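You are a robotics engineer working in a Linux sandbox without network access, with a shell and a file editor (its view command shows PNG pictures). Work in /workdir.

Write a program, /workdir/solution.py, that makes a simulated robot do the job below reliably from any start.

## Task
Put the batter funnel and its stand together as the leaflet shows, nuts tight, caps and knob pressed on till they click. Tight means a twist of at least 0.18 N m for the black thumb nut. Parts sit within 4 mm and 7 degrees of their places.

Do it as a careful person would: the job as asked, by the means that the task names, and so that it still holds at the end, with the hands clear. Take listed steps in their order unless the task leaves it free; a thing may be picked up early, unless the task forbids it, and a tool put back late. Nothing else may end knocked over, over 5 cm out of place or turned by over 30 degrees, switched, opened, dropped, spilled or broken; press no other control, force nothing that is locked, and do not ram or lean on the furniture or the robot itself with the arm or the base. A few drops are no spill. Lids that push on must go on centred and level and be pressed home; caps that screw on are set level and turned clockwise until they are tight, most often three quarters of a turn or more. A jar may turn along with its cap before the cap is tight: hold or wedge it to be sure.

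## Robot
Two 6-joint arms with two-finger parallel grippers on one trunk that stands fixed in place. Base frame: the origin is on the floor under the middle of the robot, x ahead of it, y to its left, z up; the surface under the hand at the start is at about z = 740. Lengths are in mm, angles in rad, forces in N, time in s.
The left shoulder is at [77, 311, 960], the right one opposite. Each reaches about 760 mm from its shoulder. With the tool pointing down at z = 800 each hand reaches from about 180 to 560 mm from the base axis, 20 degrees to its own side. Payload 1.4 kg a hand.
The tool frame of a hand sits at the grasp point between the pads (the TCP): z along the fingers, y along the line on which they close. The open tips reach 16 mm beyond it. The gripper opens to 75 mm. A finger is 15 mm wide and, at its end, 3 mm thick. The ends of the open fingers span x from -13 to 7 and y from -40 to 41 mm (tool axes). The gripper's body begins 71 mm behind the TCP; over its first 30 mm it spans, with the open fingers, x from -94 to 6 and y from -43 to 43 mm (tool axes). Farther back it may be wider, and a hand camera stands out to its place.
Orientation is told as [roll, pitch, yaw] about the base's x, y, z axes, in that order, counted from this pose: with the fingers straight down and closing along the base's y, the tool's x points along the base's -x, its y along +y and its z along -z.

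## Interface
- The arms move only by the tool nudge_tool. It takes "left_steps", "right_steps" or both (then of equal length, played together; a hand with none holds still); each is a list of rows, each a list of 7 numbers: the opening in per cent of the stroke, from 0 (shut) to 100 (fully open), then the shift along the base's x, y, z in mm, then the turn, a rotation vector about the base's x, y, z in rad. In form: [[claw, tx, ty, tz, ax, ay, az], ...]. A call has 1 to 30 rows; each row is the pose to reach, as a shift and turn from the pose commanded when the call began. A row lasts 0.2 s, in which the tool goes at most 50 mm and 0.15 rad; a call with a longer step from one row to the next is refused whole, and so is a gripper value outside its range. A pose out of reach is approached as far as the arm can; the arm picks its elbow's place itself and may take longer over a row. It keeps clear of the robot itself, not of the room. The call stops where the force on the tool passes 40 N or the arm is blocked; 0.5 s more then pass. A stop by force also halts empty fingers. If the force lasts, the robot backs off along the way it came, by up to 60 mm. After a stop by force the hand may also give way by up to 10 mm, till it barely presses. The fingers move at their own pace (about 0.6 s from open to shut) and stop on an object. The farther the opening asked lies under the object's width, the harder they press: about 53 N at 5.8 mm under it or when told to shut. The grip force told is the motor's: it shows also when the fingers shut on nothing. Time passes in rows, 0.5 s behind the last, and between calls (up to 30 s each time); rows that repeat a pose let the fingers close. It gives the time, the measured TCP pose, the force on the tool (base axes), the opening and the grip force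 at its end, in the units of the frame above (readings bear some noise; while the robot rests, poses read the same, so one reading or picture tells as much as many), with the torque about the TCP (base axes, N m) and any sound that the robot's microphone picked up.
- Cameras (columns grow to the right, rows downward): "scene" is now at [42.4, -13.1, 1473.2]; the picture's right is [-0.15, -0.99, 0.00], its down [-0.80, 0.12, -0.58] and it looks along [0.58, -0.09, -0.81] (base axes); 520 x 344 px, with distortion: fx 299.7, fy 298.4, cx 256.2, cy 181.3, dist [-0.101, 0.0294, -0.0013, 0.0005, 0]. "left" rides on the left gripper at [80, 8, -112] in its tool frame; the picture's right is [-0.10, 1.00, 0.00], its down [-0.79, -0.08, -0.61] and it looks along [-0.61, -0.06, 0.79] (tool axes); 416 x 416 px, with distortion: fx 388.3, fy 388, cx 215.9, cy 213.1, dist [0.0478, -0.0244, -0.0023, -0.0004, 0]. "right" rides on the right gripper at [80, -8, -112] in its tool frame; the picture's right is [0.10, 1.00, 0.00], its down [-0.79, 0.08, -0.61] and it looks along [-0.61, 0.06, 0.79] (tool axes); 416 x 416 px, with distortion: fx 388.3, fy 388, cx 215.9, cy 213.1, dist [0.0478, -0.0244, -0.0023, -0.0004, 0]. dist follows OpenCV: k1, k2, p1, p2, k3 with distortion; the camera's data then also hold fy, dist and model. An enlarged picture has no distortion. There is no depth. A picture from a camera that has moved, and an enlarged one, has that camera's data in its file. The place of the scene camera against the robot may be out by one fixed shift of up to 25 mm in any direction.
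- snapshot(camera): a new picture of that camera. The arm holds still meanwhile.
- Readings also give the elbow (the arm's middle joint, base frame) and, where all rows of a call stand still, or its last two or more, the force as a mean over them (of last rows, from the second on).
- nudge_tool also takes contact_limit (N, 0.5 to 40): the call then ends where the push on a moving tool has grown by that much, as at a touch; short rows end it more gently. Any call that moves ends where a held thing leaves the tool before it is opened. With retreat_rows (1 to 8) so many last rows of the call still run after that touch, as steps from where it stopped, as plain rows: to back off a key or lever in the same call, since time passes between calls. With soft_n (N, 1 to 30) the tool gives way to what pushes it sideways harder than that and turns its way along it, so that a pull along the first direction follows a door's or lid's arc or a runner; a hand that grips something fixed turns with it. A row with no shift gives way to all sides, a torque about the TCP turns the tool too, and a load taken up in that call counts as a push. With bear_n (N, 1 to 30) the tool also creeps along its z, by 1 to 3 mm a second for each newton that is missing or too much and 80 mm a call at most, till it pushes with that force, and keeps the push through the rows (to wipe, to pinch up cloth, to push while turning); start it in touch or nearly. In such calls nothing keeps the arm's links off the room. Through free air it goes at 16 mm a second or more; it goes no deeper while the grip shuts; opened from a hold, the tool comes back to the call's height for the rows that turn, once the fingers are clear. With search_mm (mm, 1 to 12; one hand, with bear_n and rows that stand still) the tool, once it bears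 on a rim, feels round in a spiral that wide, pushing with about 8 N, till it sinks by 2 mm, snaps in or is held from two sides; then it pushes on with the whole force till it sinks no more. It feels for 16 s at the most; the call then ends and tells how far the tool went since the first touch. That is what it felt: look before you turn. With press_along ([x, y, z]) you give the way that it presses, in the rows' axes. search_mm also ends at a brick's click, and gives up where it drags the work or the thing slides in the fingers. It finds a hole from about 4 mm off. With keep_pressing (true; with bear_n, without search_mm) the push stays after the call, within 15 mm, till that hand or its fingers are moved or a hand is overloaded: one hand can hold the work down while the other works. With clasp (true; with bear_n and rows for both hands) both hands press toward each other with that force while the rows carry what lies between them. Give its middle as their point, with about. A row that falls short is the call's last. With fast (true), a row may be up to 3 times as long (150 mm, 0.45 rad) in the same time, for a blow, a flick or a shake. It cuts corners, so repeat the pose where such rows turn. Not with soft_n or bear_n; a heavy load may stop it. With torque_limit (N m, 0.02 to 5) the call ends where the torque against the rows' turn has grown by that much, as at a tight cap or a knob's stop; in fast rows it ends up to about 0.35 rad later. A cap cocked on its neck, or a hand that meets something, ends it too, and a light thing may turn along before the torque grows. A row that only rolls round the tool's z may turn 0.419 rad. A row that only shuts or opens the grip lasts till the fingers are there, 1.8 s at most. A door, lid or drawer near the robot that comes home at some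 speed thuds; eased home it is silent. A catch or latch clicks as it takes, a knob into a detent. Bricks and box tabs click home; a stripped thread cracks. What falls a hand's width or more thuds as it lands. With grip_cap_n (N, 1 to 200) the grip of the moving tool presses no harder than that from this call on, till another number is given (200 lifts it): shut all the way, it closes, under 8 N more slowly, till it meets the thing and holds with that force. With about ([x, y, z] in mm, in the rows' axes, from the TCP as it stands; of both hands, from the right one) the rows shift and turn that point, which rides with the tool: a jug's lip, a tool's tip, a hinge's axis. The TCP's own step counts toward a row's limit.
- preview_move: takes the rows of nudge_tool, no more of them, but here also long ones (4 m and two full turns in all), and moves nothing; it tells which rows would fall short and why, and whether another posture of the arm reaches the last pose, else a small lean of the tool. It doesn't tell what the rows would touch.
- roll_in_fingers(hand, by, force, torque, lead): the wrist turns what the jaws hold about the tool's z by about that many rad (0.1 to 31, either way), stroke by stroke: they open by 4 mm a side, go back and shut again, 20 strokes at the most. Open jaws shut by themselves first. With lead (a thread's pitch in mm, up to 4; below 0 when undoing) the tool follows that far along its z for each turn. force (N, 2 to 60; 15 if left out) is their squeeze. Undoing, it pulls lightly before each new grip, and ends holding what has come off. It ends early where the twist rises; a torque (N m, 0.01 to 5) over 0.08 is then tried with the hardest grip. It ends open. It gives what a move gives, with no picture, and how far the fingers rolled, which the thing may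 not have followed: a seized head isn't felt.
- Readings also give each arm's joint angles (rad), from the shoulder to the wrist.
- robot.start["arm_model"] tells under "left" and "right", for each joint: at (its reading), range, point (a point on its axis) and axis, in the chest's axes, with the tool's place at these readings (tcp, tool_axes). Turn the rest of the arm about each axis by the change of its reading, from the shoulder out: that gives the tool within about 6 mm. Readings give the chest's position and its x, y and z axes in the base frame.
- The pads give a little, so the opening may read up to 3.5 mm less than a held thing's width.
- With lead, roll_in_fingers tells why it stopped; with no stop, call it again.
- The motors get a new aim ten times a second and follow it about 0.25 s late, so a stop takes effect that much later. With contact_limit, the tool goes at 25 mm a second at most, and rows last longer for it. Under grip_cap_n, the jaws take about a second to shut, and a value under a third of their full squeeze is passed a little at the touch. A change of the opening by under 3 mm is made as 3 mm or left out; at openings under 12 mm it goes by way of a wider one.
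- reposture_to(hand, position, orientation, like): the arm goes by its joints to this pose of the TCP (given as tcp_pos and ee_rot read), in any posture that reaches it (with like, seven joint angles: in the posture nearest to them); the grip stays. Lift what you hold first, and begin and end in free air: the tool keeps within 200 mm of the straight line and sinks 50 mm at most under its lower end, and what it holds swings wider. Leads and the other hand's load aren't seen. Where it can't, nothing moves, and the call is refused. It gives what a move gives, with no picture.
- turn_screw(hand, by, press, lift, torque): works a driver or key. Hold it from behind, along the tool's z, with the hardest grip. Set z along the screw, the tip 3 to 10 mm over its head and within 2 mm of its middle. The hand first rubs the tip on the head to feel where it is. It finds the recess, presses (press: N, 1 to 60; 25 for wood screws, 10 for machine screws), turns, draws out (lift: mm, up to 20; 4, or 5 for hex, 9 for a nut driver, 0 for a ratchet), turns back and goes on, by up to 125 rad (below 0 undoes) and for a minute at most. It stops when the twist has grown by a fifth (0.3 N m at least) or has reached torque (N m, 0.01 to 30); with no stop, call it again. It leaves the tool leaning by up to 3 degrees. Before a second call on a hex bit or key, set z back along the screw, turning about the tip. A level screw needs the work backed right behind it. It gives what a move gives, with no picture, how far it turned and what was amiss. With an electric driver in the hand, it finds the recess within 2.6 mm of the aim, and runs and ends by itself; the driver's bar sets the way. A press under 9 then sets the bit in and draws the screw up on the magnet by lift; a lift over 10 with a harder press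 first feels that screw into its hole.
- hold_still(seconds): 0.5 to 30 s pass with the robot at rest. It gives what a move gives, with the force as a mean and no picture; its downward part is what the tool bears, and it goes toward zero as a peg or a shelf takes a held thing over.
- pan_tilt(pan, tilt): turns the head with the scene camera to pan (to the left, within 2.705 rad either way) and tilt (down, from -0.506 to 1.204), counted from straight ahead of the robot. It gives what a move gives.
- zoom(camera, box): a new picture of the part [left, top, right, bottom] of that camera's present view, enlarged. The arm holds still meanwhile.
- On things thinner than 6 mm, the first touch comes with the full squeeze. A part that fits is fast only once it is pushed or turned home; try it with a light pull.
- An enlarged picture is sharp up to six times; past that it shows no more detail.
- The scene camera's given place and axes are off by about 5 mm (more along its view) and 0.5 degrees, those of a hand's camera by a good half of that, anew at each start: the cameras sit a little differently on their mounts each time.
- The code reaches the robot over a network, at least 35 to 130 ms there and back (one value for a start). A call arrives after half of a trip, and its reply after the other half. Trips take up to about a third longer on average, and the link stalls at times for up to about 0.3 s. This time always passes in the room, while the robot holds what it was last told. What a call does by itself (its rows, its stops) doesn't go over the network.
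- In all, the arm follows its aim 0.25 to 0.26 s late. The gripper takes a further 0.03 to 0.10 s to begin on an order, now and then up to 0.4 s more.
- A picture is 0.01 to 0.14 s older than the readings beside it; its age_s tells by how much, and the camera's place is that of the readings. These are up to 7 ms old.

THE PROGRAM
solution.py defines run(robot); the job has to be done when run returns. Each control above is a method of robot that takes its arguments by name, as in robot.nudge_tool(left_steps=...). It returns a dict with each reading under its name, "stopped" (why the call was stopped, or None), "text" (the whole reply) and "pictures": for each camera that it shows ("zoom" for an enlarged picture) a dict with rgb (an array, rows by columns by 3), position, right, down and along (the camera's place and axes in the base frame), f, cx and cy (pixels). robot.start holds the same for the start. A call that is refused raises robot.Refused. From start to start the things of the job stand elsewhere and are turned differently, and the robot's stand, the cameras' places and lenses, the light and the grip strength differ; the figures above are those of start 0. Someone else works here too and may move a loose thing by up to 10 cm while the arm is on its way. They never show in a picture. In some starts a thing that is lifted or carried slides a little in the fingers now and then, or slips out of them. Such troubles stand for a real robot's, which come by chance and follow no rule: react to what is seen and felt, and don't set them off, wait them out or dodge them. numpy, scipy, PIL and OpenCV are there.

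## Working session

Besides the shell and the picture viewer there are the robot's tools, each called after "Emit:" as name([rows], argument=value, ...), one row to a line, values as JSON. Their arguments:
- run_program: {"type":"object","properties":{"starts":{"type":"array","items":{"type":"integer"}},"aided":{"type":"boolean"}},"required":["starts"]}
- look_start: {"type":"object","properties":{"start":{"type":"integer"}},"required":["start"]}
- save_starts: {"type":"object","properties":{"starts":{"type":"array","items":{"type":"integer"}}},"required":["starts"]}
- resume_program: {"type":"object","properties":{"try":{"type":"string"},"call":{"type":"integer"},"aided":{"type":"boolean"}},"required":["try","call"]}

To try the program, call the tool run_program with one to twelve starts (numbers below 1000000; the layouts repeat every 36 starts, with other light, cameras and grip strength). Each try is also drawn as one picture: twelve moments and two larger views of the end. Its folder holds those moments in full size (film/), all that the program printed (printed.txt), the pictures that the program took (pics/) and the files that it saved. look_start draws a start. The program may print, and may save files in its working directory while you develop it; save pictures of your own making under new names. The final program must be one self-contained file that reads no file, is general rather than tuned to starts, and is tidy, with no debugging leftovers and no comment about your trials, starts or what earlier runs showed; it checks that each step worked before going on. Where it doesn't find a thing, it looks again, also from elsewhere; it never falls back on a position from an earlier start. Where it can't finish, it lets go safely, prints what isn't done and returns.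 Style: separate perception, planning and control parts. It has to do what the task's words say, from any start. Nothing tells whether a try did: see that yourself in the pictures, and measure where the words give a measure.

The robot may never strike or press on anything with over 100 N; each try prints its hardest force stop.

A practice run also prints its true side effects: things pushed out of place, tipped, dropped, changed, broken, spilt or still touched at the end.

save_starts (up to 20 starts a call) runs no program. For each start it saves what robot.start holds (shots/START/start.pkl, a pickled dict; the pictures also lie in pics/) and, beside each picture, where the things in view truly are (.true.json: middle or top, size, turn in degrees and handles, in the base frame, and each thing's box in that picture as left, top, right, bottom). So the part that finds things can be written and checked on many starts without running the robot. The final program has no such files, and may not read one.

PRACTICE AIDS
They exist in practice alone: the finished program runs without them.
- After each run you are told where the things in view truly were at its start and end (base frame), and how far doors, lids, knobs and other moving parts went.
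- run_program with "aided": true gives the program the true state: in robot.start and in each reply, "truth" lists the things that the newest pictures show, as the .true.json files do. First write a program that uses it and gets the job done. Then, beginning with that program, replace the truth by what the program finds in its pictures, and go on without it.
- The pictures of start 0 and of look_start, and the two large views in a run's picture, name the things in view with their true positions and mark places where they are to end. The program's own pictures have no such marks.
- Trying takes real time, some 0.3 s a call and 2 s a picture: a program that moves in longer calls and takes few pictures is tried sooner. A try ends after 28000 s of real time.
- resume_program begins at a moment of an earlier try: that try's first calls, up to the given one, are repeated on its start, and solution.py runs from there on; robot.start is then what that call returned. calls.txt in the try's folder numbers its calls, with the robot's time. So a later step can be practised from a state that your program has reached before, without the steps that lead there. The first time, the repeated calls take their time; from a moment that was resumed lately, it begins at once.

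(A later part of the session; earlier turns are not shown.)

```bash
cd /workdir; cat src/f_finding.py
```

```text
# ======================================================================================
# Perception: finding things by their colour and outline
# ======================================================================================

FIXED = np.zeros((6, 6))
COLOURS = ("steel", "red", "yellow", "blue", "black", "coiled")
SEARCHED = (400.0, 640.0)
LEANS = (0.35, 0.7, 1.1, 1.95, 2.35, 2.75)


def chroma(rgb):
    """Each pixel's logarithmic red and blue against its green."""
    logs = np.log(np.asarray(rgb, np.float32) + 6)
    return logs[..., [0, 2]] - logs[..., 1:2]


def colour_cast(rgb):
    """The chroma of grey in a wide view, most of which is the grey room."""
    tints = chroma(cv2.blur(np.asarray(rgb), (5, 5))).reshape(-1, 2)
    cast = np.zeros(2)
    for within in (0.3, 0.15, 0.1):
        cast = np.median(tints[np.abs(tints - cast).max(1) <= max(within, np.abs(tints - cast).max(1).min())], axis=0)
    return cast


def ripple(picture, scale):
    """The contrast of patches of stripes as fine as a spring's coils."""
    grey = np.log(cv2.GaussianBlur(picture.rgb.astype(np.float32).mean(2), (0, 0), max(0.25 * scale, 0.5)) + 6)
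    small, large = (cv2.getStructuringElement(cv2.MORPH_ELLIPSE, (int(mm * scale) | 1,) * 2) for mm in (3.6, 6))
    contrast = cv2.morphologyEx(grey, cv2.MORPH_CLOSE, small) - cv2.morphologyEx(grey, cv2.MORPH_OPEN, small)
    return cv2.morphologyEx(cv2.GaussianBlur(contrast, (0, 0), 0.7 * scale), cv2.MORPH_OPEN, large)


def colour_map(picture, cast, colour):
    """How much each pixel looks like a part of this colour, from -1 to 1."""
    if colour == "coiled":
        contrast = ripple(picture, picture.scale_at(picture.on_level(picture.size / 2, BOARD_Z)[0]))
        return np.clip((contrast - np.median(contrast) - 0.12) / 0.08, -1, 1)
    rgb = cv2.GaussianBlur(picture.rgb, (0, 0), 0.8)
    red, blue = np.moveaxis(chroma(rgb) - cast, -1, 0)
    shade = np.log(rgb.max(2) + 6.0)
    shade = np.percentile(shade, 80) - shade
    likeness = {"red": (red - 0.48) / 0.15,
                "blue": (blue - red - 0.45) / 0.2,
                "yellow": (-blue - 0.78) / 0.15,
                "brass": (-blue - 0.52) / 0.15,
                "black": np.minimum((shade - 0.5 + 1.5 * np.minimum(blue + 0.1, 0)) / 0.2, (0.35 - np.maximum(red, blue)) / 0.1),
                "steel": (0.25 - np.hypot(red, blue)) / 0.1}[colour]
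    return np.clip(likeness, -1, 1).astype(np.float32)


def find_board(picture):
    """The pose of the board's middle that best explains the wood colour in a picture, or None."""
    cell = 5.0
    x, y = np.meshgrid(np.arange(50, 950, cell), np.arange(-900, 900, cell), indexing="ij")
    u = picture.project(np.stack([x, y, np.full_like(x, BOARD_Z)], -1)).astype(np.float32)
    tint = chroma(cv2.GaussianBlur(picture.rgb, (0, 0), 1.0)) @ np.float32([1, -1])
    wood = cv2.remap(np.float32(tint - np.median(tint) > 0.35), u, None, cv2.INTER_LINEAR)
    cells = np.stack(np.meshgrid(np.arange(-260, 261, cell), np.arange(-500, 501, cell), indexing="ij"), -1)
    best = (0.45, None)
    for yaw in np.radians(np.arange(-12, 13, 2)):
        local = cells @ turning(EZ, yaw)[:2, :2]
        plate = (local > PLATE.low[:2]).all(-1) & (local < PLATE.high[:2]).all(-1)
        template = np.float32((np.abs(local) < BOARD_HALF).all(-1) & ~plate)
        _, score, _, (column, row) = cv2.minMaxLoc(cv2.matchTemplate(wood, template, cv2.TM_CCOEFF_NORMED))
        if score > best[0]:
            best = (score, pose(turning(EZ, yaw), [x[row, column] + 260, y[row, column] + 500, 0]))
    return best[1]


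def peaks(values, apart, least):
    """The highest local peaks of a map, as (value, [row, column])."""
    at = np.argwhere((values == cv2.dilate(values, np.ones((int(apart) | 1,) * 2))) & (values > least))
    return sorted(zip(values[tuple(at.T)], at), key=lambda peak: -peak[0])[:8]


def values_at(maps, layer, u):
    where = np.rint(u).astype(int)
    return maps[layer, np.clip(where[..., 1], 0, maps.shape[1] - 1), np.clip(where[..., 0], 0, maps.shape[2] - 1)]


def depths(body, eye, ends):
    back = inverse(body.T)
    return body.shape.meets(apply(back, eye), apply(back, ends))


def misfit(errors):
    return np.log1p((errors * errors).sum(-1) / 150)


class Canvas:
    """A coarse cut-out of a picture round a point, against which drawings of a part are checked."""

    LIGHTS = unit([(0, 0, 1), (1, 0, 0.8), (-1, 0, 0.8), (0, 1, 0.8), (0, -1, 0.8)])

    def __init__(self, scene, picture, cast, kind, point, radius):
        scale = picture.scale_at(point)
        step = max(min(kind.size / 50, 1.6) * scale, 1.0)
        steps = np.arange(-radius * scale, radius * scale, step)
        self.u = picture.project(point) + np.stack(np.meshgrid(steps, steps), -1).reshape(-1, 2)
        self.side, self.grain = len(steps), step / scale
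        layers = np.dstack([picture.tones, colour_map(picture, cast, kind.colour), colour_map(picture, cast, "brass")])
        layers = cv2.GaussianBlur(layers, (0, 0), 0.5 * step)[tuple(np.clip(np.rint(self.u), 0, picture.size - 1).astype(int).T[::-1])]
        self.colour, self.brass = layers[:, 3], layers[:, 4]
        self.tones = 25 * layers[:, [3, 3, 3]] if kind.colour == "coiled" else layers[:, :3]
        self.eye = picture.T[:3, 3]
        self.ends = self.eye + 2000 * picture.rays(self.u)
        floors = np.array([depths(body, self.eye, self.ends) for body in (scene.table, scene.board, scene.plate)])
        self.depth = np.minimum(floors.min(0), 1)
        self.X = self.eye + self.depth[:, None] * (self.ends - self.eye)
        free = (self.depth < 1) & (self.u > 0).all(1) & (self.u < picture.size - 1).all(1)
        free[free] = unhidden(self.X[free], self.eye, scene.coverings())
        self.free = self.blurred(free, 1.2 / self.grain)[:, 0] > 0.95
        faces = 2 * floors.argmin(0) + (np.abs(self.X[:, 2:] - [TABLE_Z, BOARD_Z, PLATE_Z]).min(1) < 1)
        self.backdrop = np.zeros_like(self.tones)
        for face in np.unique(faces):
            shown = (faces == face) & self.free & (self.colour < 0)
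            self.backdrop[faces == face] = np.median(self.tones[shown if shown.any() else faces == face], axis=0)

    def blurred(self, layers, sigma=0.8):
        return cv2.GaussianBlur(np.float32(layers).reshape(self.side, self.side, -1), (0, 0), sigma).reshape(len(layers), -1)

    def compare(self, kind, T):
        """Draw the part, lit and coloured as suits the picture best.

        Returns how much misfit that removes (for each square mm), and how well the part's colours lie inside
        its silhouette and not outside (from -1 to 1).
        """
        shape, back = kind.shape, inverse(T)
        depth = depths(Solid(shape, at=T), self.eye, self.ends)
        shown = depth < self.depth
        X = apply(back, self.eye + depth[shown, None] * (self.ends[shown] - self.eye))
        normals, insert = shape.normals(X), np.hypot(X[:, :1], X[:, 1:2]) < kind.insert
        lit = np.stack([np.ones(len(X))] + [np.sqrt(np.maximum(normals @ way, 0)) * ~shape.blocks(X + 0.3 * normals, X + 300 * way)
                                            for way in self.LIGHTS @ T[:3, :3]], 1)
        layers = np.zeros((len(shown), 9))
        layers[shown, :8] = np.c_[lit * ~insert, lit[:, :2] * insert]
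        near = ~shown & (np.linalg.norm(self.X - apply(T, shape.middle), axis=1) < kind.size / 2 + 15)
        layers[near, 8] = np.exp(-np.maximum(shape.distance(apply(back, self.X[near])), 0) / 3)
        layers = self.blurred(layers)
        used = self.free & (layers[:, [0, 6, 8]].sum(1) > 0.03)
        A, wanted = layers[used], (self.tones - self.blurred(self.backdrop * ~shown[:, None]))[used]
        before = after = misfit((self.tones - self.blurred(self.backdrop))[used])
        weights = np.ones(len(A))
        for _ in range(3):
            B = A.T * weights
            after = misfit(wanted - A @ np.linalg.solve(B @ A + 0.05 * np.eye(9), B @ wanted))
            weights = np.exp(-after)
        self.last = (layers, used, A @ np.linalg.solve(B @ A + 0.05 * np.eye(9), B @ wanted), shown)  #DEV
        cover = self.blurred(np.isfinite(depth), 2.5 / self.grain)[:, 0]
        inside, beside = self.free & shown & (cover > 0.55), self.free & (cover > 0.02) & (cover < 0.15)
        suits = np.where(layers[:, 6] > 0.5, self.brass, self.colour)[inside].sum() / (inside.sum() + 30)
        return (before - after).sum() * self.grain ** 2, (suits - self.colour[beside].sum() / (beside.sum() + 30)) / 2


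@dataclass
class Guess:
    """A pose that a part may have, how far off it may be, and how likely it is beforehand (over 1: seen there before).

    Once rated, it has a merit against other guesses, and is sure or not.
    """

    T: np.ndarray
    shift: tuple
    turn: tuple
    odds: float = 1.0
    merit: float = 0.0
    sure: bool = False
    search: object = None

    def adopt(self):
        """If the guess is sure, and there is room and a part left for it, believe that the part lies so."""
        search = self.search
        part = self.sure and (search.part if search.part.state == "missing" else search.scene.missing(search.kind))
        if part and search.scene.has_room(part, self.T):
            part.state = "loose" if search.fit(self, part).accept(0.35) else "missing"
        return bool(part) and part.state == "loose"


class Search:
    """A picture in which a part is looked for. What known things cover says nothing for or against it."""

    def __init__(self, scene, eye, picture, part):
        self.scene, self.picture, self.part, self.kind = scene, picture, part, part.kind
        self.eye = picture.T[:3, 3]
        grid = np.stack(np.meshgrid(*[np.arange(1.5, n, 4) for n in picture.size]), -1)
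        X = picture.on_level(grid.reshape(-1, 2), BOARD_Z)
        free = (picture.depth(X) > 0) & (X[:, 0] > TABLE_EDGE) & (np.abs(X[:, :2]) < SEARCHED).all(1)
        free[free] = unhidden(X[free], self.eye, scene.coverings())
        free = cv2.erode(np.float32(free).reshape(grid.shape[:2]), np.ones((3, 3)))
        self.free = cv2.resize(free, None, fx=4, fy=4)[:picture.size[1], :picture.size[0]]
        self.colours = colour_map(picture, eye.cast, self.kind.colour) * self.free

    def patches(self):
        """Points, each with its weight, where the picture shows a patch of the part's colour and size."""
        picture, kind = self.picture, self.kind
        evidence, least = np.maximum(self.colours, 0), 0.05 if kind.large else 0.15
        sigma = min(kind.size / 3.5 * picture.scale_at(picture.on_level(picture.size / 2, BOARD_Z)[0]), 70)
        height = max(kind.half_height(turning(EY, rest.tilt)) for rest in kind.rests)
        return [(weight, picture.on_level(at[::-1], BOARD_Z + height)[0])
                for weight, at in peaks(cv2.GaussianBlur(evidence, (0, 0), sigma), 2 * sigma, least)]

    def outlines(self, rest):
        """Points, each with its weight, where the picture shows edges like those of the part in this rest."""
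        picture, kind = self.picture, self.kind
        middle = picture.on_level(picture.size / 2, BOARD_Z + kind.half_height(turning(EY, rest.tilt)))[0]
        scale = picture.scale_at(middle)
        shrink = int(np.clip(2 ** np.round(np.log2(2.5 * scale)), 1, 8))
        steps = np.arange(-170, 171, 4.0)
        shifts = np.stack(np.meshgrid(steps, steps, [0.0]), -1).reshape(-1, 1, 3)
        maps = picture.edge_maps(shrink)
        maps = (maps - maps.mean(0)) * cv2.resize(self.free, maps.shape[:0:-1])
        maps = np.pad(maps, ((0, 0), (1, 1), (1, 1)))
        worth = 0
        for R in kind.orientations(rest.tilt, 0.16)[::1 if kind.turns == 0 else 3]:
            T = kind.centred(R, middle)
            rows = visible_edges(picture, Solid(kind.shape, at=T), [], kind.size * scale / 12)
            if len(rows) >= 12:
                u = picture.project(apply(T, rows[:, :3]) + shifts)
                edges = values_at(maps, directions(edge_geometry(picture, T, rows)[1]), (u + 0.5) / shrink + 0.5)
                worth = np.maximum(worth, edges.mean(1))
        worth = np.float32(worth + 0 * shifts[:, 0, 0]).reshape(len(steps), -1)
        return [(weight, middle + [*steps[at[::-1]], 0]) for weight, at in peaks(worth, 20, 0.06)]

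    def on_sight_line(self, point, z):
        return self.eye + (point - self.eye) * (z - self.eye[2]) / (point[2] - self.eye[2])

    def outline(self, T):
        """The edge samples of the part in a pose: their pixels and normals, and which of them bound its silhouette."""
        picture, shape = self.picture, self.kind.shape
        spacing = max(self.kind.size * picture.scale_at(apply(T, shape.middle)) / 25, 3)
        rows = visible_edges(picture, Solid(shape, at=T), [], spacing)
        u, normals, _ = edge_geometry(picture, T, rows)
        eye, beside = apply(inverse(T), self.eye), rows[:, :3] + 1.5 * rows[:, 6:9]
        return u, normals, (rows[:, 9] > 0) & ~shape.blocks(2 * beside - eye, eye)

    def slide(self, R, point, reach):
        """The best match of the part's edges, with these axes, near a point's sight line: its worth and middle."""
        point = self.on_sight_line(point, self.scene.floor_at(point) + self.kind.half_height(R))
        (u, normals, bounds), scale = self.outline(self.kind.centred(R, point)), self.picture.scale_at(point)
        if bounds.sum() < 12:
            return -np.inf, point
        shrink = int(np.clip(2 ** np.round(np.log2(scale * np.clip(self.kind.size / 25, 0.9, 3.5))), 1, 8))
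        steps = np.arange(-int(reach * scale / shrink), int(reach * scale / shrink) + 1) * shrink
        shifts = np.stack(np.meshgrid(steps, steps), -1).reshape(-1, 1, 2)
        edges = values_at(self.picture.edge_maps(shrink), directions(normals), (u + shifts + 0.5) / shrink - 0.5)
        inside, outside = (values_at(self.colours[None], 0, (u + side * (1.3 * scale + 1) * normals)[bounds] + shifts)
                           for side in (-1, 1))
        worth = edges.mean(1) + 0.2 * (inside - outside).mean(1) * (self.kind.colour != "steel")
        best = worth.argmax()
        return worth[best], self.picture.on_level(self.picture.project(point) + shifts[best, 0], point[2])[0]

    def level_guesses(self, R, point):
        kind, guesses = self.kind, []
        for floor in (PLATE_Z, BOARD_Z, TABLE_Z):
            middle = self.on_sight_line(point, floor + kind.half_height(R))
            if floor in self.scene.floor_at(middle + 2.5 * np.array([EX, -EX, EY, -EY])):
                askew = kind.large and kind.half_height(R) < 60
                doubts = ((5, 5, 4), (0.05, 0.05, 0.08)) if askew else ((2.5, 2.5, 0.6), (0.015, 0.015, 0.2))
                guesses.append(Guess(kind.centred(R, middle), *doubts, 1.0 if R[2, 2] > 0.9 else 0.96))
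        return guesses

    def leaning_guesses(self, R, point):
        """The pose with these axes that has one side on a step and the other on the floor below, if there is one."""
        skin = (self.kind.shape.skin - self.kind.shape.middle) @ R.T
        middles = np.array([self.on_sight_line(point, z + self.kind.half_height(R)) for z in (TABLE_Z, BOARD_Z)])
        floors = self.scene.floor_at(middles[:, None] + skin)
        gaps = np.where(floors > floors.min(1, keepdims=True), middles[:, None, 2] + skin[:, 2] - floors, np.inf).min(1)
        fits = (np.abs(gaps) < 4.5) & (floors.min(1) == (TABLE_Z, BOARD_Z))
        return [Guess(self.kind.centred(R, middle), (1.5, 1.5, 1.5), (0.14, 0.14, 0.2), 0.93) for middle in middles[fits]]

    def guesses(self, point, reach):
        """The likeliest poses of a part that shows near this point."""
        kind, step = self.kind, np.clip(16 / self.kind.size, 0.1, 0.4)
        around = point + (kind.size / 2 + 18) * np.array([EX, -EX, EY, -EY])
        families = [([rest.tilt], self.level_guesses, 8 if kind.turns else 3) for rest in kind.rests]
        if not kind.large and np.ptp(self.scene.floor_at(around)) > 0:
            families.append((LEANS, self.leaning_guesses, 4))
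        guesses = []
        for tilts, settle, count in families:
            slid = [(*self.slide(R, point, reach), R) for tilt in tilts for R in kind.orientations(tilt, step)]
            slid = sorted((s for s in slid if s[0] > 0.1), key=lambda s: -s[0])
            taken = []
            for _, middle, R in slid[:30]:
                if len(taken) < count and all(self.differ(R, other) for other in taken) and settle(R, middle):
                    taken.append(R)
                    guesses += settle(R, middle)
        return guesses

    def differ(self, A, B):
        return ((A @ self.kind.symmetries[:, :3, :3]) * B).sum((1, 2)).max() < 1 + 2 * np.cos(0.28)

    def fit(self, guess, part):
        part.lay(guess.T, guess.shift, guess.turn)
        return match(self.picture, [part], self.scene.blockers())

    def weakest_side(self, T):
        """The share of edges found on that side of the part's silhouette where it is least."""
        u, normals, bounds = self.outline(T)
        hits = edge_hits(*self.picture.nearest_edges(u, normals, 2.5), self.picture.scale_at(T[:3, 3]))
        angles = np.arange(8) * np.pi / 4
        sides = (normals @ [np.cos(angles), np.sin(angles)] > 0.7).T & bounds & (values_at(self.free[None], 0, u) > 0)
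        return min((hits[side].mean() for side in sides if side.sum() >= 3), default=1.0)

    def share_in_view(self, T, fit):
        shape, eye = self.kind.shape, apply(inverse(T), self.eye)
        rows = shape.edges(eye, 2.0)
        return fit.length / (2.0 * (~shape.blocks(rows[:, :3] + 0.25 * rows[:, 6:9], eye)).sum())

    def rate(self, guess, canvas):
        """Fit the part's edges from a guess on, and tell how well that explains the picture.

        Bare steel mirrors its surroundings, so only its edges count.
        """
        fit, belief, picture, kind = self.fit(guess, self.part), self.part.belief, self.picture, self.kind
        saved = belief.save()
        belief.restore(saved, fit.change)
        T = picture.T @ inverse(picture.camera.T) @ self.part.T
        belief.restore(saved)
        self.part.state, guess.search = "missing", self
        if fit.length > 1.2 * kind.size and self.scene.has_room(self.part, T):
            if kind.colour == "steel":
                guess.merit = fit.score * guess.odds
                guess.sure = fit.score > 0.45 if guess.odds > 1 else self.share_in_view(T, fit) > 0.55 and (
                    fit.score > 0.75 or fit.score > 0.55 and self.weakest_side(T) > 0.25)
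                guess.notes = (fit.score, self.weakest_side(T), self.share_in_view(T, fit))  #DEV
            else:
                gain, colour = canvas.compare(kind, T)
                guess.merit = gain * guess.odds * (1 + (0.2 if picture.camera is self.scene.rig.head else 0.6) * fit.score) * (1 + 0.3 * colour)
                guess.sure = fit.score > 0.4 and colour > 0.45
                guess.notes = (fit.score, colour, gain / kind.size ** 2)  #DEV
            guess.fitted = T  #DEV
        return guess
```

```bash
cd /workdir; cat src/g_scene.py
```

```text
# ======================================================================================
# Perception: the board and the parts on it
# ======================================================================================


def zoom_box(view, points, margin, least=70):
    """The part of a camera's view, of the view's own proportions, that shows these points with a margin (mm)."""
    points = np.atleast_2d(points)
    u = view.project(points)
    span = np.ptp(u, axis=0) + 2 * margin * view.scale_at(points.mean(0))
    size = view.size * np.clip((span / view.size).max(), least / view.size[0], 1)
    corner = np.clip((u.min(0) + u.max(0) - size) / 2, 0, view.size - size)
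    return None if size[0] > 0.85 * view.size[0] else np.r_[corner, corner + size]


class Part(Body):
    """One part of the job: missing, loose, held or fitted."""

    def __init__(self, belief, kind):
        super().__init__(belief, kind.shape, np.eye(4), FIXED)
        self.kind, self.state, self.tried = kind, "missing", []

    @property
    def middle(self):
        return apply(self.T, self.shape.middle)

    @property
    def corners(self):
        return apply(self.T, self.shape.corners)

    def play(self, shift, turn, axes=np.eye(3), about=None):
        """The covariance of shifts and turns along these world axes, about a point of the part (else its middle)."""
        A = adjoint(pose(self.T[:3, :3].T @ axes, self.shape.middle if about is None else about))
        if self.kind.turns == 0:
            A[5] = 0
        return A @ spread(shift, turn) @ A.T

    def slip(self, hand, slack):
        """The covariance of a slide and a turn between a hand's pads."""
        return slack ** 2 * self.play([1.5, 0.3, 1.5], [0.012, 0.05, 0.012], hand.T[:3, :3], apply(inverse(self.value), PAD))

    def failed_grips(self, grips):
        """For each grip, how many like it have missed this part."""
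        return sum(np.abs(grips.T - T).max((1, 2)) < 0.3 for T in self.tried)

    def lay(self, T, shift, turn):
        """Believe that the part lies loose about here. On its side it may have rolled."""
        self.reset(T, FIXED)
        self.loosen(self.play(shift, turn) + self.play(0.0, [0, 0, 0.3 * np.hypot(*T[:2, 2])], T[:3, :3]))
        self.state = "loose"


class Scene:
    """Everything on the table, as far as it is known."""

    def __init__(self, rig):
        belief = rig.belief
        self.rig = rig
        self.plate = Body(belief, PLATE, pose(p=PLATE_Z * EZ), FIXED)
        self.board = Body(belief, BOARD, np.eye(4), spread([1.0, 1.0, 0.5], [0.0005, 0.0005, 0.002]))
        self.holders = Body(belief, HOLDERS, np.eye(4), spread([0.7, 0.7, 0.2], 0.0005), self.board)
        self.table, self.platform = Solid(TABLE), Solid(PLATFORM, rig.base)
        self.floors = [self.board, self.table, self.platform]
        self.furniture = [self.holders, Solid(LEAFLET), Solid(TOWEL)]
        self.parts = [Part(belief, KINDS[place.kind]) for place in PLACES]
        self.fitted = {"plate": self.plate}
        self.hints, self.refuted = [], []

    def known(self, but=None):
        return [p for p in self.parts if p.state != "missing" and p is not but]

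    def loose(self, kind):
        return [p for p in self.parts if p.state == "loose" and p.kind is kind]

    def obstacles(self, but=None):
        return [*self.floors, self.plate, *self.furniture, *(p for p in self.known(but) if p.state != "held")]

    def blockers(self):
        return [self.board, self.plate, self.holders, self.platform, *self.known(), *self.rig.arms()]

    def coverings(self):
        return [self.platform, Solid(SOCKETS_AND_PEGS, self.plate), *self.furniture, *self.known(), *self.rig.arms()]

    def clutter(self):
        """The layer over the table in which unknown things may lie."""
        return Solid(TALL_CLUTTER if any(p.kind.large and p.state == "missing" for p in self.parts) else LOW_CLUTTER)

    def target(self, place, part=None):
        """The pose of a place; with a part, the one of its kind that lies nearest to the part's pose."""
        carrier = self.fitted[place.carrier].T
        T = pose((carrier if KINDS[place.kind].turns else self.plate.T)[:3, :3], apply(carrier, place.at))
        if place.guides == LEGS:
            off = np.array([apply(inverse(T) @ self.fitted[name].T, 150 * EZ)[:2] for name in LEGS]) - SOCKETS
            turn = np.mean([x * dy - y * dx for (x, y), (dx, dy) in zip(SOCKETS, off - off.mean(0))]) / 76 ** 2
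            T = T @ pose(turning(EZ, turn), [*off.mean(0), 0])
        return T if part is None else part.kind.aligned(T, part.T)

    def error(self, part, place):
        """How far the part's tip is from its place along x, y and z, and by what angle the part is turned from it."""
        T = self.target(place, part)
        return np.r_[apply(part.T, place.tip) - apply(T, place.tip), np.linalg.norm(rotvec(part.T[:3, :3] @ T[:3, :3].T))]

    def install(self, part, place):
        part.hand_over(self.fitted[place.carrier], FIXED)
        if self.rig.clicked:
            part.reset(self.target(place, part), spread(0.5, 0.01), self.fitted[place.carrier])
        part.state, self.fitted[place.name] = "fitted", part

    def sway(self, place, amount):
        """Allow for the play of the fitted parts that a place depends on."""
        for other in PLACES:
            if other.name in (place.carrier, *place.guides) or other.name == "carrier ring" and other.name in self.fitted:
                part = self.fitted[other.name]
                part.loosen(amount ** 2 * part.play(*other.sway, about=other.tip))
        self.plate.loosen(amount ** 2 * spread([0.3, 0.3, 0], [0, 0, 0.002]))

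    def floor_at(self, X):
        """The height of the plate, board or table under these points."""
        local = apply(inverse(self.plate.T), X)[..., :2]
        on_plate = ((local > PLATE.low[:2]) & (local < PLATE.high[:2])).all(-1)
        on_board = (np.abs(np.asarray(X)[..., :2]) < BOARD_HALF).all(-1)
        return np.where(on_plate, PLATE_Z, np.where(on_board, BOARD_Z, TABLE_Z))

    def has_room(self, part, T):
        """Whether a part in this pose would stay out of the board, the plate and the other parts."""
        skin = apply(T, part.shape.skin)
        near = [p for p in self.known(part) if np.linalg.norm(p.middle - skin.mean(0)) < (p.kind.size + part.kind.size) * 0.7]
        sunk = self.floor_at(skin + 2 * np.sign(skin)) - skin[:, 2] > 3
        return sunk.mean() < 0.06 and all((p.shape.distance(apply(inverse(p.T), skin)) < 0.5).mean() < 0.2 for p in near)

    def look(self, eye, bodies, points=None, margin=15.0, jolt=None):
        """Take a picture with a hand's camera or the head's, enlarged round the points, and fit the bodies to it.

        If the first body fits badly, it may have had a jolt: a twist with this covariance.
        """
        picture = eye.picture(None if points is None else zoom_box(eye.view(), points, margin))
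        fit, belief = match(picture, bodies, self.blockers()), self.rig.belief
        if jolt is not None and fit.score_of(bodies[0]) < 0.7:
            before = belief.P.copy()
            bodies[0].loosen(jolt)
            wider = match(picture, bodies, self.blockers())
            if wider.score_of(bodies[0]) > max(fit.score_of(bodies[0]) + 0.1, 0.45):
                trace('jolt', fit.score_of(bodies[0]), wider.score_of(bodies[0]))  #DEV
                fit = wider
            else:
                belief.P = before
        trace('look', picture, bodies, self.blockers(), fit)  #DEV
        return fit

    def examine(self, eye, parts, point, reach, guesses=()):
        """The best guess, from an enlarged picture, of how one of these missing parts lies near a point."""
        radius = 0.6 * max(part.kind.size for part in parts) + reach + 4
        picture = eye.picture(zoom_box(eye.view(), point, radius))
        canvas = Canvas(self, picture, eye.cast, parts[0].kind, point, radius)
        rated = [search.rate(guess, canvas) for search in [Search(self, eye, picture, part) for part in parts]
                 for guess in [*guesses, *(search.guesses(point, reach) if reach else [])]]
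        trace('identify', picture, rated, canvas)  #DEV
        return max(rated, key=lambda guess: guess.merit, default=Guess(pose(p=point), 0, 0))

    def inspect(self, eye, part):
        """Find out from close by how a loose part lies. Returns whether it is there at all."""
        kind, point = part.kind, part.middle
        believed = Guess(part.T, (3, 3, 2.5), (0.03, 0.03, 0.05) if kind.large else (0.06, 0.06, 0.1), 1.04)
        part.state = "missing"
        if not self.examine(eye, [part], point, 0 if kind.large else 13, [believed]).adopt() and not kind.large:
            self.refuted.append((kind, point))
        return part.state == "loose"

    def in_holder(self, eye, part):
        """Look for a missing part in its holders."""
        for home in part.kind.homes:
            poses = [pose(R, apply(self.holders.T, home)) for R in part.kind.orientations(0, 0.4)[:8]]
            guesses = [Guess(T, (1.5, 1.5, 0.8), (0.02, 0.02, 0.15)) for T in poses if self.has_room(part, T)]
            if guesses and part.state == "missing":
                self.examine(eye, [part], apply(poses[0], part.shape.middle), 0, guesses).adopt()

    def missing(self, kind):
        return next((p for p in self.parts if p.kind is kind and p.state == "missing"), None)

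    def rivals(self, kind):
        """One missing part of this kind, and of each other kind that could be taken for it."""
        kinds = [k for k in KINDS.values() if k.colour == kind.colour and 0.7 < k.size / kind.size < 1.4]
        return list(filter(None, map(self.missing, [kind] if kind.large else kinds)))

    def try_spots(self, eye, kind, spots):
        """Examine the likeliest of these weighted spots for missing parts of a kind, and take the best guesses."""
        tried, guesses = [], []
        for _, spot in sorted(spots, key=lambda pair: -pair[0]):
            wanted = sum(p.kind is kind and p.state == "missing" for p in self.parts)
            enough = sum(g.sure and g.search.kind is kind for g in guesses) >= wanted and len(tried) > wanted
            if not enough and len(tried) < (4 if kind.large else 12) and all(
                    np.linalg.norm(spot - other) > min(kind.size / 2, 40) for other in tried):
                tried.append(spot)
                guesses.append(self.examine(eye, self.rivals(kind), spot, 14 if kind.colour == "steel" else 0.3 * kind.size + 3))
        for guess, spot in sorted(zip(guesses, tried), key=lambda pair: -pair[0].merit):
            refuted = eye is self.rig and any(k is kind and np.linalg.norm(spot - at) < 20 for k, at in self.refuted)
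            if refuted or not guess.adopt():
                self.hints.append((guess.merit, kind, spot))

    def scan(self, eye, boxes):
        """Look for the missing parts, the most striking first, in these parts of a camera's view."""
        pictures = [eye.picture(box) for box in boxes]
        for kind in sorted(KINDS.values(), key=lambda kind: (not kind.large, COLOURS.index(kind.colour), -kind.size)):
            for rest in kind.rests if kind.colour == "steel" else [None]:
                if self.missing(kind):
                    searches = [Search(self, eye, picture, self.missing(kind)) for picture in pictures]
                    self.try_spots(eye, kind, sum((s.outlines(rest) if rest else s.patches() for s in searches), []))

    def recheck(self, parts):
        """With the head's camera, check that the plate and these loose parts lie where they did."""
        self.look(self.rig, [self.plate, self.board], apply(self.plate.T, PLATE.corners), 40, spread([25, 25, 0], [0, 0, 0.1])).accept()
        for part in parts:
            part.hand_over(None, part.play([1.0, 1.0, 0.2], [0.004, 0.004, 0.02]))
            fit = self.look(self.rig, [part], part.corners)
            if fit.length > 1.5 * part.kind.size and not fit.accept(0.4):
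                part.state = "missing"

    def survey(self):
        """With the head's camera, check the loose parts and look for the missing ones."""
        rig, view = self.rig, self.rig.view()
        self.hints = []
        self.recheck([p for p in self.parts if p.state == "loose"])
        for part in self.parts:
            if part.state == "missing":
                self.in_holder(rig, part)
        middles = [(x, y, BOARD_Z) for x in (-125, 30, 185) for y in np.linspace(-470, 470, 5)]
        if any(part.state == "missing" for part in self.parts):
            self.scan(rig, [zoom_box(view, middle, 100) for middle in middles])
```

```bash
cd /workdir; cat src/i_control.py; cat dev/drive.py; cat sol.sh; cat dev/refit.py; cat dev/t23.py
```

```text
# ======================================================================================
# Control: the robot, its hands and cameras
# ======================================================================================

ARM_FOOT = {"left": np.array([60.0, 300.0, 0.0]), "right": np.array([60.0, -300.0, 0.0])}
JOINT_FRICTION = np.array([5.0, 16.0, 10.0, 8.5, 6.0, 7.5]) / 1000
JOINT_STIFFNESS = np.array([80.0, 80.0, 80.0, 10.0, 10.0, 10.0])


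class Trouble(Exception):
    """A move or a step went otherwise than planned."""


class Gone(Trouble):
    """A part isn't where it was left."""


def camera_pose(data):
    U, _, V = np.linalg.svd(np.array([data["right"], data["down"], data["along"]]).T)
    return pose(U @ V, data["position"])


def eased(length, top=46.0):
    """The shares of a way that rows reach which start and end slowly."""
    for count in itertools.count(1):
        k = np.arange(count)
        steps = np.minimum(np.minimum(14 + 16 * k, 7 + 13 * k[::-1]), top)
        if steps.sum() >= length:
            return np.cumsum(steps) / steps.sum()


class Hand:
    """One arm with its gripper and camera. Its moves are told as true poses of the tool in the world.

    The joints are springs with friction: each one trails its aim by its friction, on the side it came from.
    The span is the opening with which the fingers take their present load and let it go.
    """

    def __init__(self, rig, side):
        self.rig, self.side = rig, side
        self.foot = ARM_FOOT[side] + rig.reply["chest position"]
        self.tool = ArmErrors(rig.belief, rig.base, self.foot, self.joints_read())
        self.lens = rig.reply["pictures"][side]
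        self.cast = colour_cast(self.lens["rgb"])
        self.mounts = [inverse(self.pose_read()) @ camera_pose(self.lens)]
        self.camera = Frame(rig.belief, self.mounts[0], spread(3.0, 0.005), self.tool)
        self.aim = self.tool.q
        self.friction = JOINT_FRICTION
        self.opening = self.span = FULL_OPENING
        self.load = None
        self.limbs = [Solid(shape) for shape in LIMBS]

    def pose_read(self):
        reply = self.rig.reply
        return pose(Rotation.from_euler("xyz", reply[self.side + "_ee_rot"]).as_matrix() @ FINGERS_DOWN,
                    reply[self.side + "_tcp_pos"])

    def joints_read(self):
        return solve_joints(moved(self.pose_read(), -self.foot), clip=True)

    @property
    def T(self):
        return self.tool.T

    @property
    def width(self):
        return self.rig.reply[self.side + "_grip_width"]

    @property
    def shape(self):
        return hand_shape(round(self.width))

    @property
    def torque(self):
        return self.rig.reply[self.side + "_ft_torque"]

    def grips(self, width):
        """Whether the fingers have stopped on something about this wide."""
        return max(width - 5, 1.2) < self.width < width + 5

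    def solids(self):
        """The hand and the arm's links as they hide things from the cameras."""
        joints = self.tool.rough_chain(self.tool.q)[1][1:5]
        for limb, start, end in zip(self.limbs, joints, joints[1:]):
            limb.at = pose(swing(EZ, end - start), start)
        return [self, *self.limbs]

    def balls(self):
        """Balls that cover the hand and what it holds."""
        balls = hand_balls(round(self.width))
        if self.load is None:
            return balls
        skin = apply(self.load.value, self.load.shape.skin[::len(self.load.shape.skin) // 180 + 1])
        return np.vstack([balls, np.c_[skin, np.ones(len(skin))]])

    def view(self):
        return Lens(self.lens, self.camera)

    def picture(self, box=None):
        data = self.rig.photograph(self.side, box)
        seen = camera_pose(data)
        if len(self.mounts) < 12:
            self.mounts.append(inverse(self.pose_read()) @ seen)
        mount = pose(Rotation.from_matrix([m[:3, :3] for m in self.mounts]).mean().as_matrix(),
                     np.mean(self.mounts, 0)[:3, 3])
        self.tool.read(solve_joints(moved(seen @ inverse(mount), -self.foot), clip=True))
        return Picture(data, self.camera)

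    def play(self, aims, expected=None, **options):
        """Send the motors through these aims, a row for each, or more where they lie far apart.

        Returns whether they were stopped for the expected reason; any other stop is a trouble.
        """
        rows, last = [], self.aim
        for q in aims:
            if not joint_room(q) > -0.03:
                raise Trouble("a pose is out of reach")
            rows += list(np.linspace(last, q, int(travel(last, q) / 48) + 2)[1:])
            last = q
        for first in range(0, len(rows), 30):
            start, batch = chain(self.aim)[0], np.array(rows[first:first + 30])
            steps = [[self.opening / FULL_OPENING * 100, *(T[:3, 3] - start[:3, 3]),
                      *rotvec(T[:3, :3] @ start[:3, :3].T)] for T in chain(batch)[0]]
            reply = self.rig.call("nudge_tool", **{self.side + "_steps": np.array(steps).tolist()}, **options)
            self.aim = self.tool.q if reply["stopped"] else batch[-1]
            if reply["stopped"] and expected and expected in reply["stopped"]:
                return True
            if reply["stopped"]:
                raise Trouble(reply["stopped"])
        return False

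    def follow(self, path, free=True, **options):
        """Go through these motor angles, leading each joint by its friction. Free moves tell what the lead is."""
        q0, lead = self.tool.q, self.aim - self.tool.q
        aims, way, last, turned_at = [], np.zeros(6), q0, q0
        for q in path:
            going = np.abs(q - last) > 0.0008
            turned_at = np.where(going & (np.sign(q - last) != way), last, turned_at)
            way, last = np.where(going, np.sign(q - last), way), np.where(going, q, last)
            aims.append(np.clip(q + np.where(way != 0, way * self.friction, lead), JOINT_LOW - 0.02, JOINT_HIGH + 0.02))
        stopped = self.play(aims, **options)
        trace('follow', self.side, free, q0, lead, way, path[-1], self.aim, self.tool.q, len(path))  #DEV
        if free:
            q = self.tool.q
            turned_back = (way * lead < -0.8 * self.friction) & (np.abs(q - q0).max() < 0.15)
            self.friction = np.clip(self.friction - 0.15 * turned_back * way * (q - path[-1]),
                                    0.4 * JOINT_FRICTION, 2 * JOINT_FRICTION)
            self.aim = q + np.where(way * (q - turned_at) > 0.003, way * self.friction,
                                    np.clip(self.aim - q, -self.friction, self.friction))
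        return stopped

    def travel_through(self, corners):
        path, last = [], self.tool.q
        for q in corners:
            path += list(last + eased(travel(last, q))[:, None] * (q - last))
            last = q
        self.follow(path)

    def slide(self, poses, step=14.0, free=True):
        """Go in straight lines through these poses."""
        path, last = [], self.T
        for T in poses:
            length = max(np.linalg.norm(T[:3, 3] - last[:3, 3]), 200 * np.linalg.norm(rotvec(T[:3, :3] @ last[:3, :3].T)))
            path += [self.tool.joints_for(between(last, T, share))
                     for share in np.linspace(0, 1, int(length / step) + 2)[1:]]
            last = T
        self.follow(path, free)

    def offset(self, goal, point):
        """The shift of a point of the tool and the tool's turn that lead to the goal."""
        return np.r_[apply(goal, point) - apply(self.T, point), rotvec(goal[:3, :3] @ self.T[:3, :3].T)]

    def nudge(self, goal, point, weights, free=True):
        """One small step toward the goal, made by those joints that will carry it out most surely."""
        q, lead = self.tool.q, self.aim - self.tool.q
        root = np.kron(np.eye(2), self.tool.root()[:3, :3])
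        J, wanted = weights[:, None] * (root @ jacobian(q, point)), weights * self.offset(goal, point)
        best = (np.inf, None)
        for used in itertools.product((0, 1), repeat=6):
            step = np.linalg.solve((J * used).T @ (J * used) + 25 * np.eye(6), (J * used).T @ wanted)
            doubt = (0.0007 + 0.13 * np.abs(np.sign(step) * self.friction - lead)) * used
            cost = ((J @ step - wanted) ** 2).sum() + ((J * doubt) ** 2).sum()
            if cost < best[0]:
                best = (cost, step)
        self.follow([q + best[1]], free)

    def steer(self, goal, point, lever, tolerance, tries=5, heights=0.4):
        """Bring a point of the tool to where the goal has it.

        A turn counts as a shift at the lever's length, and heights count less than other shifts.
        """
        weights = np.array([1, 1, heights, lever, lever, lever])
        for _ in range(tries):
            if np.linalg.norm(weights * self.offset(goal, point)) < tolerance:
                break
            self.nudge(goal, point, weights)
        trace('steer', self.side, self.offset(goal, point) * [1, 1, 1, 1e3, 1e3, 1e3], _)  #DEV

    def land(self, goal, point):
        """Bring a point of the tool down to the face that lies where the goal has it. Returns whether it met that spot."""
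        for _ in range(3):
            self.slide([moved(goal, 7 * EZ)])
            self.steer(moved(goal, 2.5 * EZ), point, 10, 1.0, heights=0.7)
            self.steer(goal, point, 10, 0.7, heights=0.7)
            miss = self.offset(goal, point)
            trace('land', miss, _)  #DEV
            if np.hypot(*miss[:2]) < 1.2 and miss[2] > -1.3:
                return True
        return False

    def give_for(self, force, point, q):
        """How far the aims must lie beyond the joint angles q for a point of the tool to press with a force (N)."""
        return jacobian(q, point)[:3].T @ (force @ self.tool.root()[:3, :3] / 1000) / JOINT_STIFFNESS

    def press(self, force, point, rocking=0.0):
        """Press down with a point of the tool, rising to a force and easing off again. The arm may count as blocked."""
        q, asides = self.tool.q, np.repeat([EX, EY, -EX, -EY], 2, 0) * rocking if rocking else []
        forces = [-force / 2 * EZ, *[-force * EZ] * 5, *(aside - force * EZ for aside in asides), 0 * EZ]
        self.play([np.clip(q + self.give_for(F, point, q), JOINT_LOW, JOINT_HIGH) for F in forces], expected="blocked")

    def relax(self):
        self.play([self.tool.q])

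    def open(self, width):
        self.opening = min(width, FULL_OPENING)
        self.relax()

    def shut(self, squeeze):
        self.opening = 0.0
        self.play([self.aim], grip_cap_n=squeeze if squeeze < 50 else 200)


class Rig:
    """The robot: its latest readings, the belief about it, its head and hands.

    It listens for parts that click on, and counts those that have popped off again.
    """

    def __init__(self, robot):
        self.robot, self.reply = robot, robot.start
        self.belief = Belief()
        self.base = Frame(self.belief, np.eye(4), np.zeros((6, 6)))
        self.head = Frame(self.belief, np.eye(4), np.zeros((6, 6)), self.base)
        self.lens = robot.start["pictures"]["scene"]
        self.cast = colour_cast(self.lens["rgb"])
        self.clicked, self.popped = False, 0
        self.hands = [Hand(self, side) for side in ARM_FOOT]

    def other(self, hand):
        return self.hands[hand is self.hands[0]]

    def arms(self):
        return [solid for hand in self.hands for solid in hand.solids()]

    def ask(self, name, **arguments):
        try:
            reply = getattr(self.robot, name)(**arguments)
        except self.robot.Refused as refusal:
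            raise Trouble(f"the robot refused: {refusal}") from refusal
        heard = " ".join(line for line in reply["text"].splitlines() if line.startswith("heard"))
        clicks = heard.count("snap") + heard.count("click")
        self.clicked |= clicks > 0
        self.popped = max(self.popped + heard.count("pop") - clicks, 0)
        return reply

    def call(self, name, **arguments):
        self.reply = self.ask(name, **arguments)
        for hand in self.hands:
            hand.tool.read(hand.joints_read())
        return self.reply

    def photograph(self, camera, box=None):
        if box is None:
            return self.ask("snapshot", camera=camera)["pictures"][camera]
        return self.ask("zoom", camera=camera, box=[int(v) for v in box])["pictures"]["zoom"]

    def turn_head(self, pan, tilt):
        self.call("pan_tilt", pan=float(pan), tilt=float(tilt))
        data = self.photograph("scene")
        self.head.reset(self.base.T @ camera_pose(data), spread(14.0, 0.01), self.base)
        return Picture(data, self.head)

    def view(self):
        return Lens(self.lens, self.head)

    def picture(self, box=None):
        return Picture(self.photograph("scene", box), self.head)
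"""dev driver: logging, checkpoints, truth-fed survey"""
import core, pickle, time, os, glob, sys, traceback
from tools import *
STATE=dict(n=0,looks=0,follow=[],job=None,t0=time.time(),truth={})
def log(*a):
    j=STATE['job']; t=j.rig.reply['time_s'] if j else 0
    with open('log.txt','a') as f: print(f"[{STATE['n']} {t:.0f}s]",*a,file=f)
class Wrap:
    def __init__(s,r): s.r=r; s.start=r.start; s.Refused=r.Refused
    def __getattr__(s,name):
        def f(**k):
            rep=getattr(s.r,name)(**k); STATE['n']+=1
            if rep.get('stopped'): log('STOPPED',rep['stopped'])
            odd=[l for l in rep['text'].splitlines() if name not in('zoom','snapshot') and not l.startswith(('time_s','left_','right_','chest','head','left joints','right joints','stops so'))]
            odd=[l for l in odd if 'stopped' not in l]
            if odd: log('TEXT',' | '.join(odd)[:300])
            if 'truth' in rep: STATE['last_truth']=rep['truth']
            return rep
        return f
def name_of(b): return b.kind.name if hasattr(b,'kind') else [k for k,v in vars(core).items() if v is b.shape][0]
def trace(tag,*a):
    if tag=='follow': STATE['follow'].append(a); return
    if tag=='look':
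        pic,bodies,blockers,fit=a; k=STATE['looks']=STATE['looks']+1; os.makedirs('looks',exist_ok=True)
        side=[h.side for h in STATE['job'].rig.hands if h.camera is pic.camera]
        B=pic.camera.belief; saved=B.save(); before=[inverse(pic.camera.T)@b.T for b in bodies]
        if fit.change is not None: B.restore(saved,fit.change)
        pic.T=pic.camera.T; rgb=pic.rgb; pic.rgb=bright(rgb); im=overlay(pic,bodies,blockers,px=7); pic.rgb=rgb
        if side: pickle.dump((dict(freeze(pic),rgb=cv2.imencode('.png',pic.rgb)[1]),[(name_of(b),b.T) for b in bodies],[(name_of(b),b.T) for b in blockers if hasattr(b,'kind') and b not in bodies],[(h.T,round(h.width)) for h in STATE['job'].rig.hands]),open(f'looks/{k:03d}.fit','wb'))
        mv=[np.linalg.norm(apply(inverse(pic.T)@b.T,b.shape.middle)-apply(o,b.shape.middle)) for b,o in zip(bodies,before)]
        B.restore(saved); pic.T=pic.camera.T
        im=np.ascontiguousarray(im[::-1,::-1] if side else im); cv2.putText(im,f"{k} {fit.score:.2f}",(4,20),0,.6,(255,255,0),2); save_img(f'looks/{k:03d}.jpg',im)
        log(f'look {k}',side[0][0] if side else 'head',f'{fit.score:.2f} s{fit.surprise:.1f}',*[f"{name_of(b)}:{fit.score_of(b):.2f}/{len(fit.hits.get(b,()))}/{m:.1f}" for b,m in zip(bodies,mv)]); return
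    if tag=='identify':
        pic,rated,canvas=a; rated=[(g.search,g) for g in rated]; S,best=max(rated,key=lambda p:p[1].merit,default=(None,None)); k=STATE['looks']=STATE['looks']+1; os.makedirs('looks',exist_ok=True)
        side=[h.side for h in STATE['job'].rig.hands if h.camera is pic.camera]; im=bright(pic.rgb); where=(); found=best is not None and best.sure
        tilt=lambda T: round(np.degrees(np.arccos(T[2,2].clip(-1,1))))
        if best is not None and hasattr(best,'fitted'):
            rgb=pic.rgb; pic.rgb=im; im=overlay(pic,[Solid(S.kind.shape,at=best.fitted)],S.scene.blockers(),px=7); pic.rgb=rgb; where=(apply(best.fitted,S.kind.shape.middle),)
        name=S.kind.name if S else '-'
        im=np.ascontiguousarray(im[::-1,::-1] if side else im); cv2.putText(im,f"{k} {name} {'' if found else 'NO'}",(4,20),0,.6,(255,255,0),2); save_img(f'looks/{k:03d}.jpg',im)
        gs=sorted([(s,g) for s,g in rated if hasattr(g,'fitted')],key=lambda p:-p[1].merit)
        STATE.setdefault('rated',[]).append((k,[(s.kind.name,apply(g.fitted,s.kind.shape.middle),tilt(g.fitted),*g.notes,g.sure,g.merit) for s,g in gs]))
        if side or STATE.get('keep'): pickle.dump((freeze(pic),[(s.kind.name,g.fitted,g.merit) for s,g in gs],STATE.get('last_truth')),open(f'looks/{k:03d}.pkl','wb'))
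        rival=[(s,g) for s,g in gs if s is not gs[0][0] or (abs if s.kind.flips else float)(g.fitted[:3,2]@gs[0][1].fitted[:3,2])<.8][:1]
        if gs and S.kind.colour!='steel':
            row=[canvas.tones*(.6+.4*canvas.free[:,None])]
            for s_,g in gs[:1]+rival:
                canvas.compare(s_.kind,g.fitted); layers,used,pred,shown=canvas.last; d=canvas.blurred(canvas.backdrop*~shown[:,None]); d[used]+=pred; row.append(d)
            row=np.hstack([cv2.resize(np.uint8(np.clip(r*1.2,0,255)).reshape(canvas.side,canvas.side,3),(166,166),interpolation=cv2.INTER_CUBIC)[::-1 if side else 1,::-1 if side else 1] for r in (row+[0*row[0]])[:3]])
            cv2.putText(row,f"{k} "+' '.join(f"{s_.kind.name[-3:]}{tilt(g.fitted)}:{g.merit:.0f}" for s_,g in gs[:1]+rival),(4,16),0,.5,(255,0,0),1); save_img(f'looks/{k:03d}r.jpg',row)
        log(f'ident {k}',side[0][0] if side else 'head',name,'OK' if found else 'no',*where,*[f"[{s.kind.name[-3:]} {tilt(g.fitted)} e{g.notes[0]:.2f} c{g.notes[1]:.2f} g{g.notes[2]:.2f} m{g.merit:.4g}]" for s,g in gs[:1]+rival]); return
    log(tag,*[round(float(v),2) if isinstance(v,(float,np.floating)) else v for v in a])
core.trace=trace
SHARED={id(v):('g',k) for k,v in vars(core).items() if isinstance(v,Shape)}; SHARED.update({id(v):('k',k) for k,v in KINDS.items()}); SHARED.update({id(v):('p',k) for k,v in enumerate(PLACES)})
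class P(pickle.Pickler):
    def persistent_id(s,o): return ('r',0) if isinstance(o,Wrap) else SHARED.get(id(o))
def checkpoint(job,tag):
    os.makedirs('ck',exist_ok=True); job.rig.reply={k:v for k,v in job.rig.reply.items() if k!='pictures'}
    with open(f"ck/{STATE['n']:04d}_{tag}.pkl",'wb') as f: P(f).dump((job,STATE['n'],STATE['looks']))
    log('CHECKPOINT',tag,f"real {time.time()-STATE['t0']:.0f} cpu {time.process_time():.0f}")
def load(path,robot):
    class U(pickle.Unpickler):
        def persistent_load(s,i): return robot if i[0]=='r' else {'g':vars(core),'k':KINDS,'p':PLACES}[i[0]][i[1]]
    job,STATE['n'],STATE['looks']=U(open(path,'rb')).load()
    if not hasattr(job,'done'):
        job.done=[p for p in PLACES if p.name in getattr(job.scene,'fitted',())]; job.rig.clicked=False
        for h in job.rig.hands: h.limbs=[Solid(s) for s in LIMBS]
    for h in job.rig.hands: h.__dict__.setdefault('span',75.)
    job.rig.__dict__.setdefault('popped',0)
    return job
def drive(robot,resume=None,stop=None,hook=None,skip=(),tries=3):
    core.ATTEMPTS=tries
    robot=Wrap(robot)
    try:
        if robot.start['time_s']>0: job=STATE['job']=load(glob.glob('/workdir/runs/'+resume)[0],robot)
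        else:
            job=STATE['job']=Job(robot); job.prepare(); log('MISSING',[p.kind.name for p in job.scene.parts if p.state=='missing'])
        if hook: return hook(job)
        for k,place in enumerate(PLACES[:stop]):
            if place not in job.done and k not in skip:
                checkpoint(job,str(k)); log('=====',place.name); job.complete(place)
                if job.rig.popped: log('MEND'); job.mend()
        checkpoint(job,'end'); job.finish(); print('done')
    except Exception:
        log(traceback.format_exc()); print('failed')
#!/bin/bash
# sol.sh 'drive args' [import]
cat > /workdir/solution.py <<F
import sys; sys.path.insert(0,'/workdir/dev')
from drive import *
$2
def run(robot): drive(robot,$1)
F
python3 /workdir/build.py
from tools import *
import ba2, glob
from ba2 import PB, lathe, show
def fitfile(run,k):
    d,bodies,others,hands=pickle.load(open(glob.glob(f'/workdir/runs/{run}/looks/{k:03d}.fit')[0],'rb'))
    d['rgb']=cv2.imdecode(d['rgb'],1); return thaw(d),bodies,others,hands
def shape_of(n): return KINDS[n].shape if n in KINDS else vars(core)[n]
import core
def refit(groups,models,size=375,cols=4,**o):
    """groups: (run,[ids]); models: name -> (fn,par)"""
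    V=[];X=[]
    for run,ids in groups:
        bs=None
        for k in ids[::-1]:
            pic,bodies,others,hands=fitfile(run,k)
            if bs is None:
                bs=[PB(*models[n],T.copy(),(1.5,.03)) if n in models else PB(lambda p,n=n:shape_of(n),{},T.copy(),(.7,.004)) for n,T in bodies]
            pic.extra=[Fixed(T,hand_shape(w)) for T,w in hands]+[Fixed(T,shape_of(n)) for n,T in others]
            V.append((pic,bs))
    ve=ba2.visible_edges; ba2.visible_edges=lambda pic,b,others,px: ve(pic,b,list(others)+pic.extra,px)
    ba2.ba(V,**{**dict(reaches=(8,6,5,4,3,3,2,2,2),cam_sig=(.5,.002),coarse=False),**o}); ba2.visible_edges=ve
    ims=[]
    for p,bs in V:
        rgb=p.rgb; p.rgb=bright(rgb); a=overlay(p,bs,p.extra,px=9); p.rgb=rgb
        ims.append(cv2.resize(np.ascontiguousarray(a[::-1,::-1]),(size,size),interpolation=cv2.INTER_AREA))
    tile(ims,cols)
from refit import *
R='027_start11'
nut=(lathe("[(ri,1),(ri+1,0),(rc,0),(rc,hc),(r,hc),(r,h-c),(r-c,h),(rb+.05,h),(rb,h-.05),(ri,h-.05),(ri,1)]"),dict(ri=3.2,rc=7.3,hc=5.,r=12.4,h=14.,c=.6,rb=7.3))
refit([(R,[350]),(R,[351]),(R,[352,353]),(R,[354,355]),(R,[360,361]),(R,[407]),(R,[408]),(R,[413])],{'thumb nut':nut},size=300,cols=5)
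```

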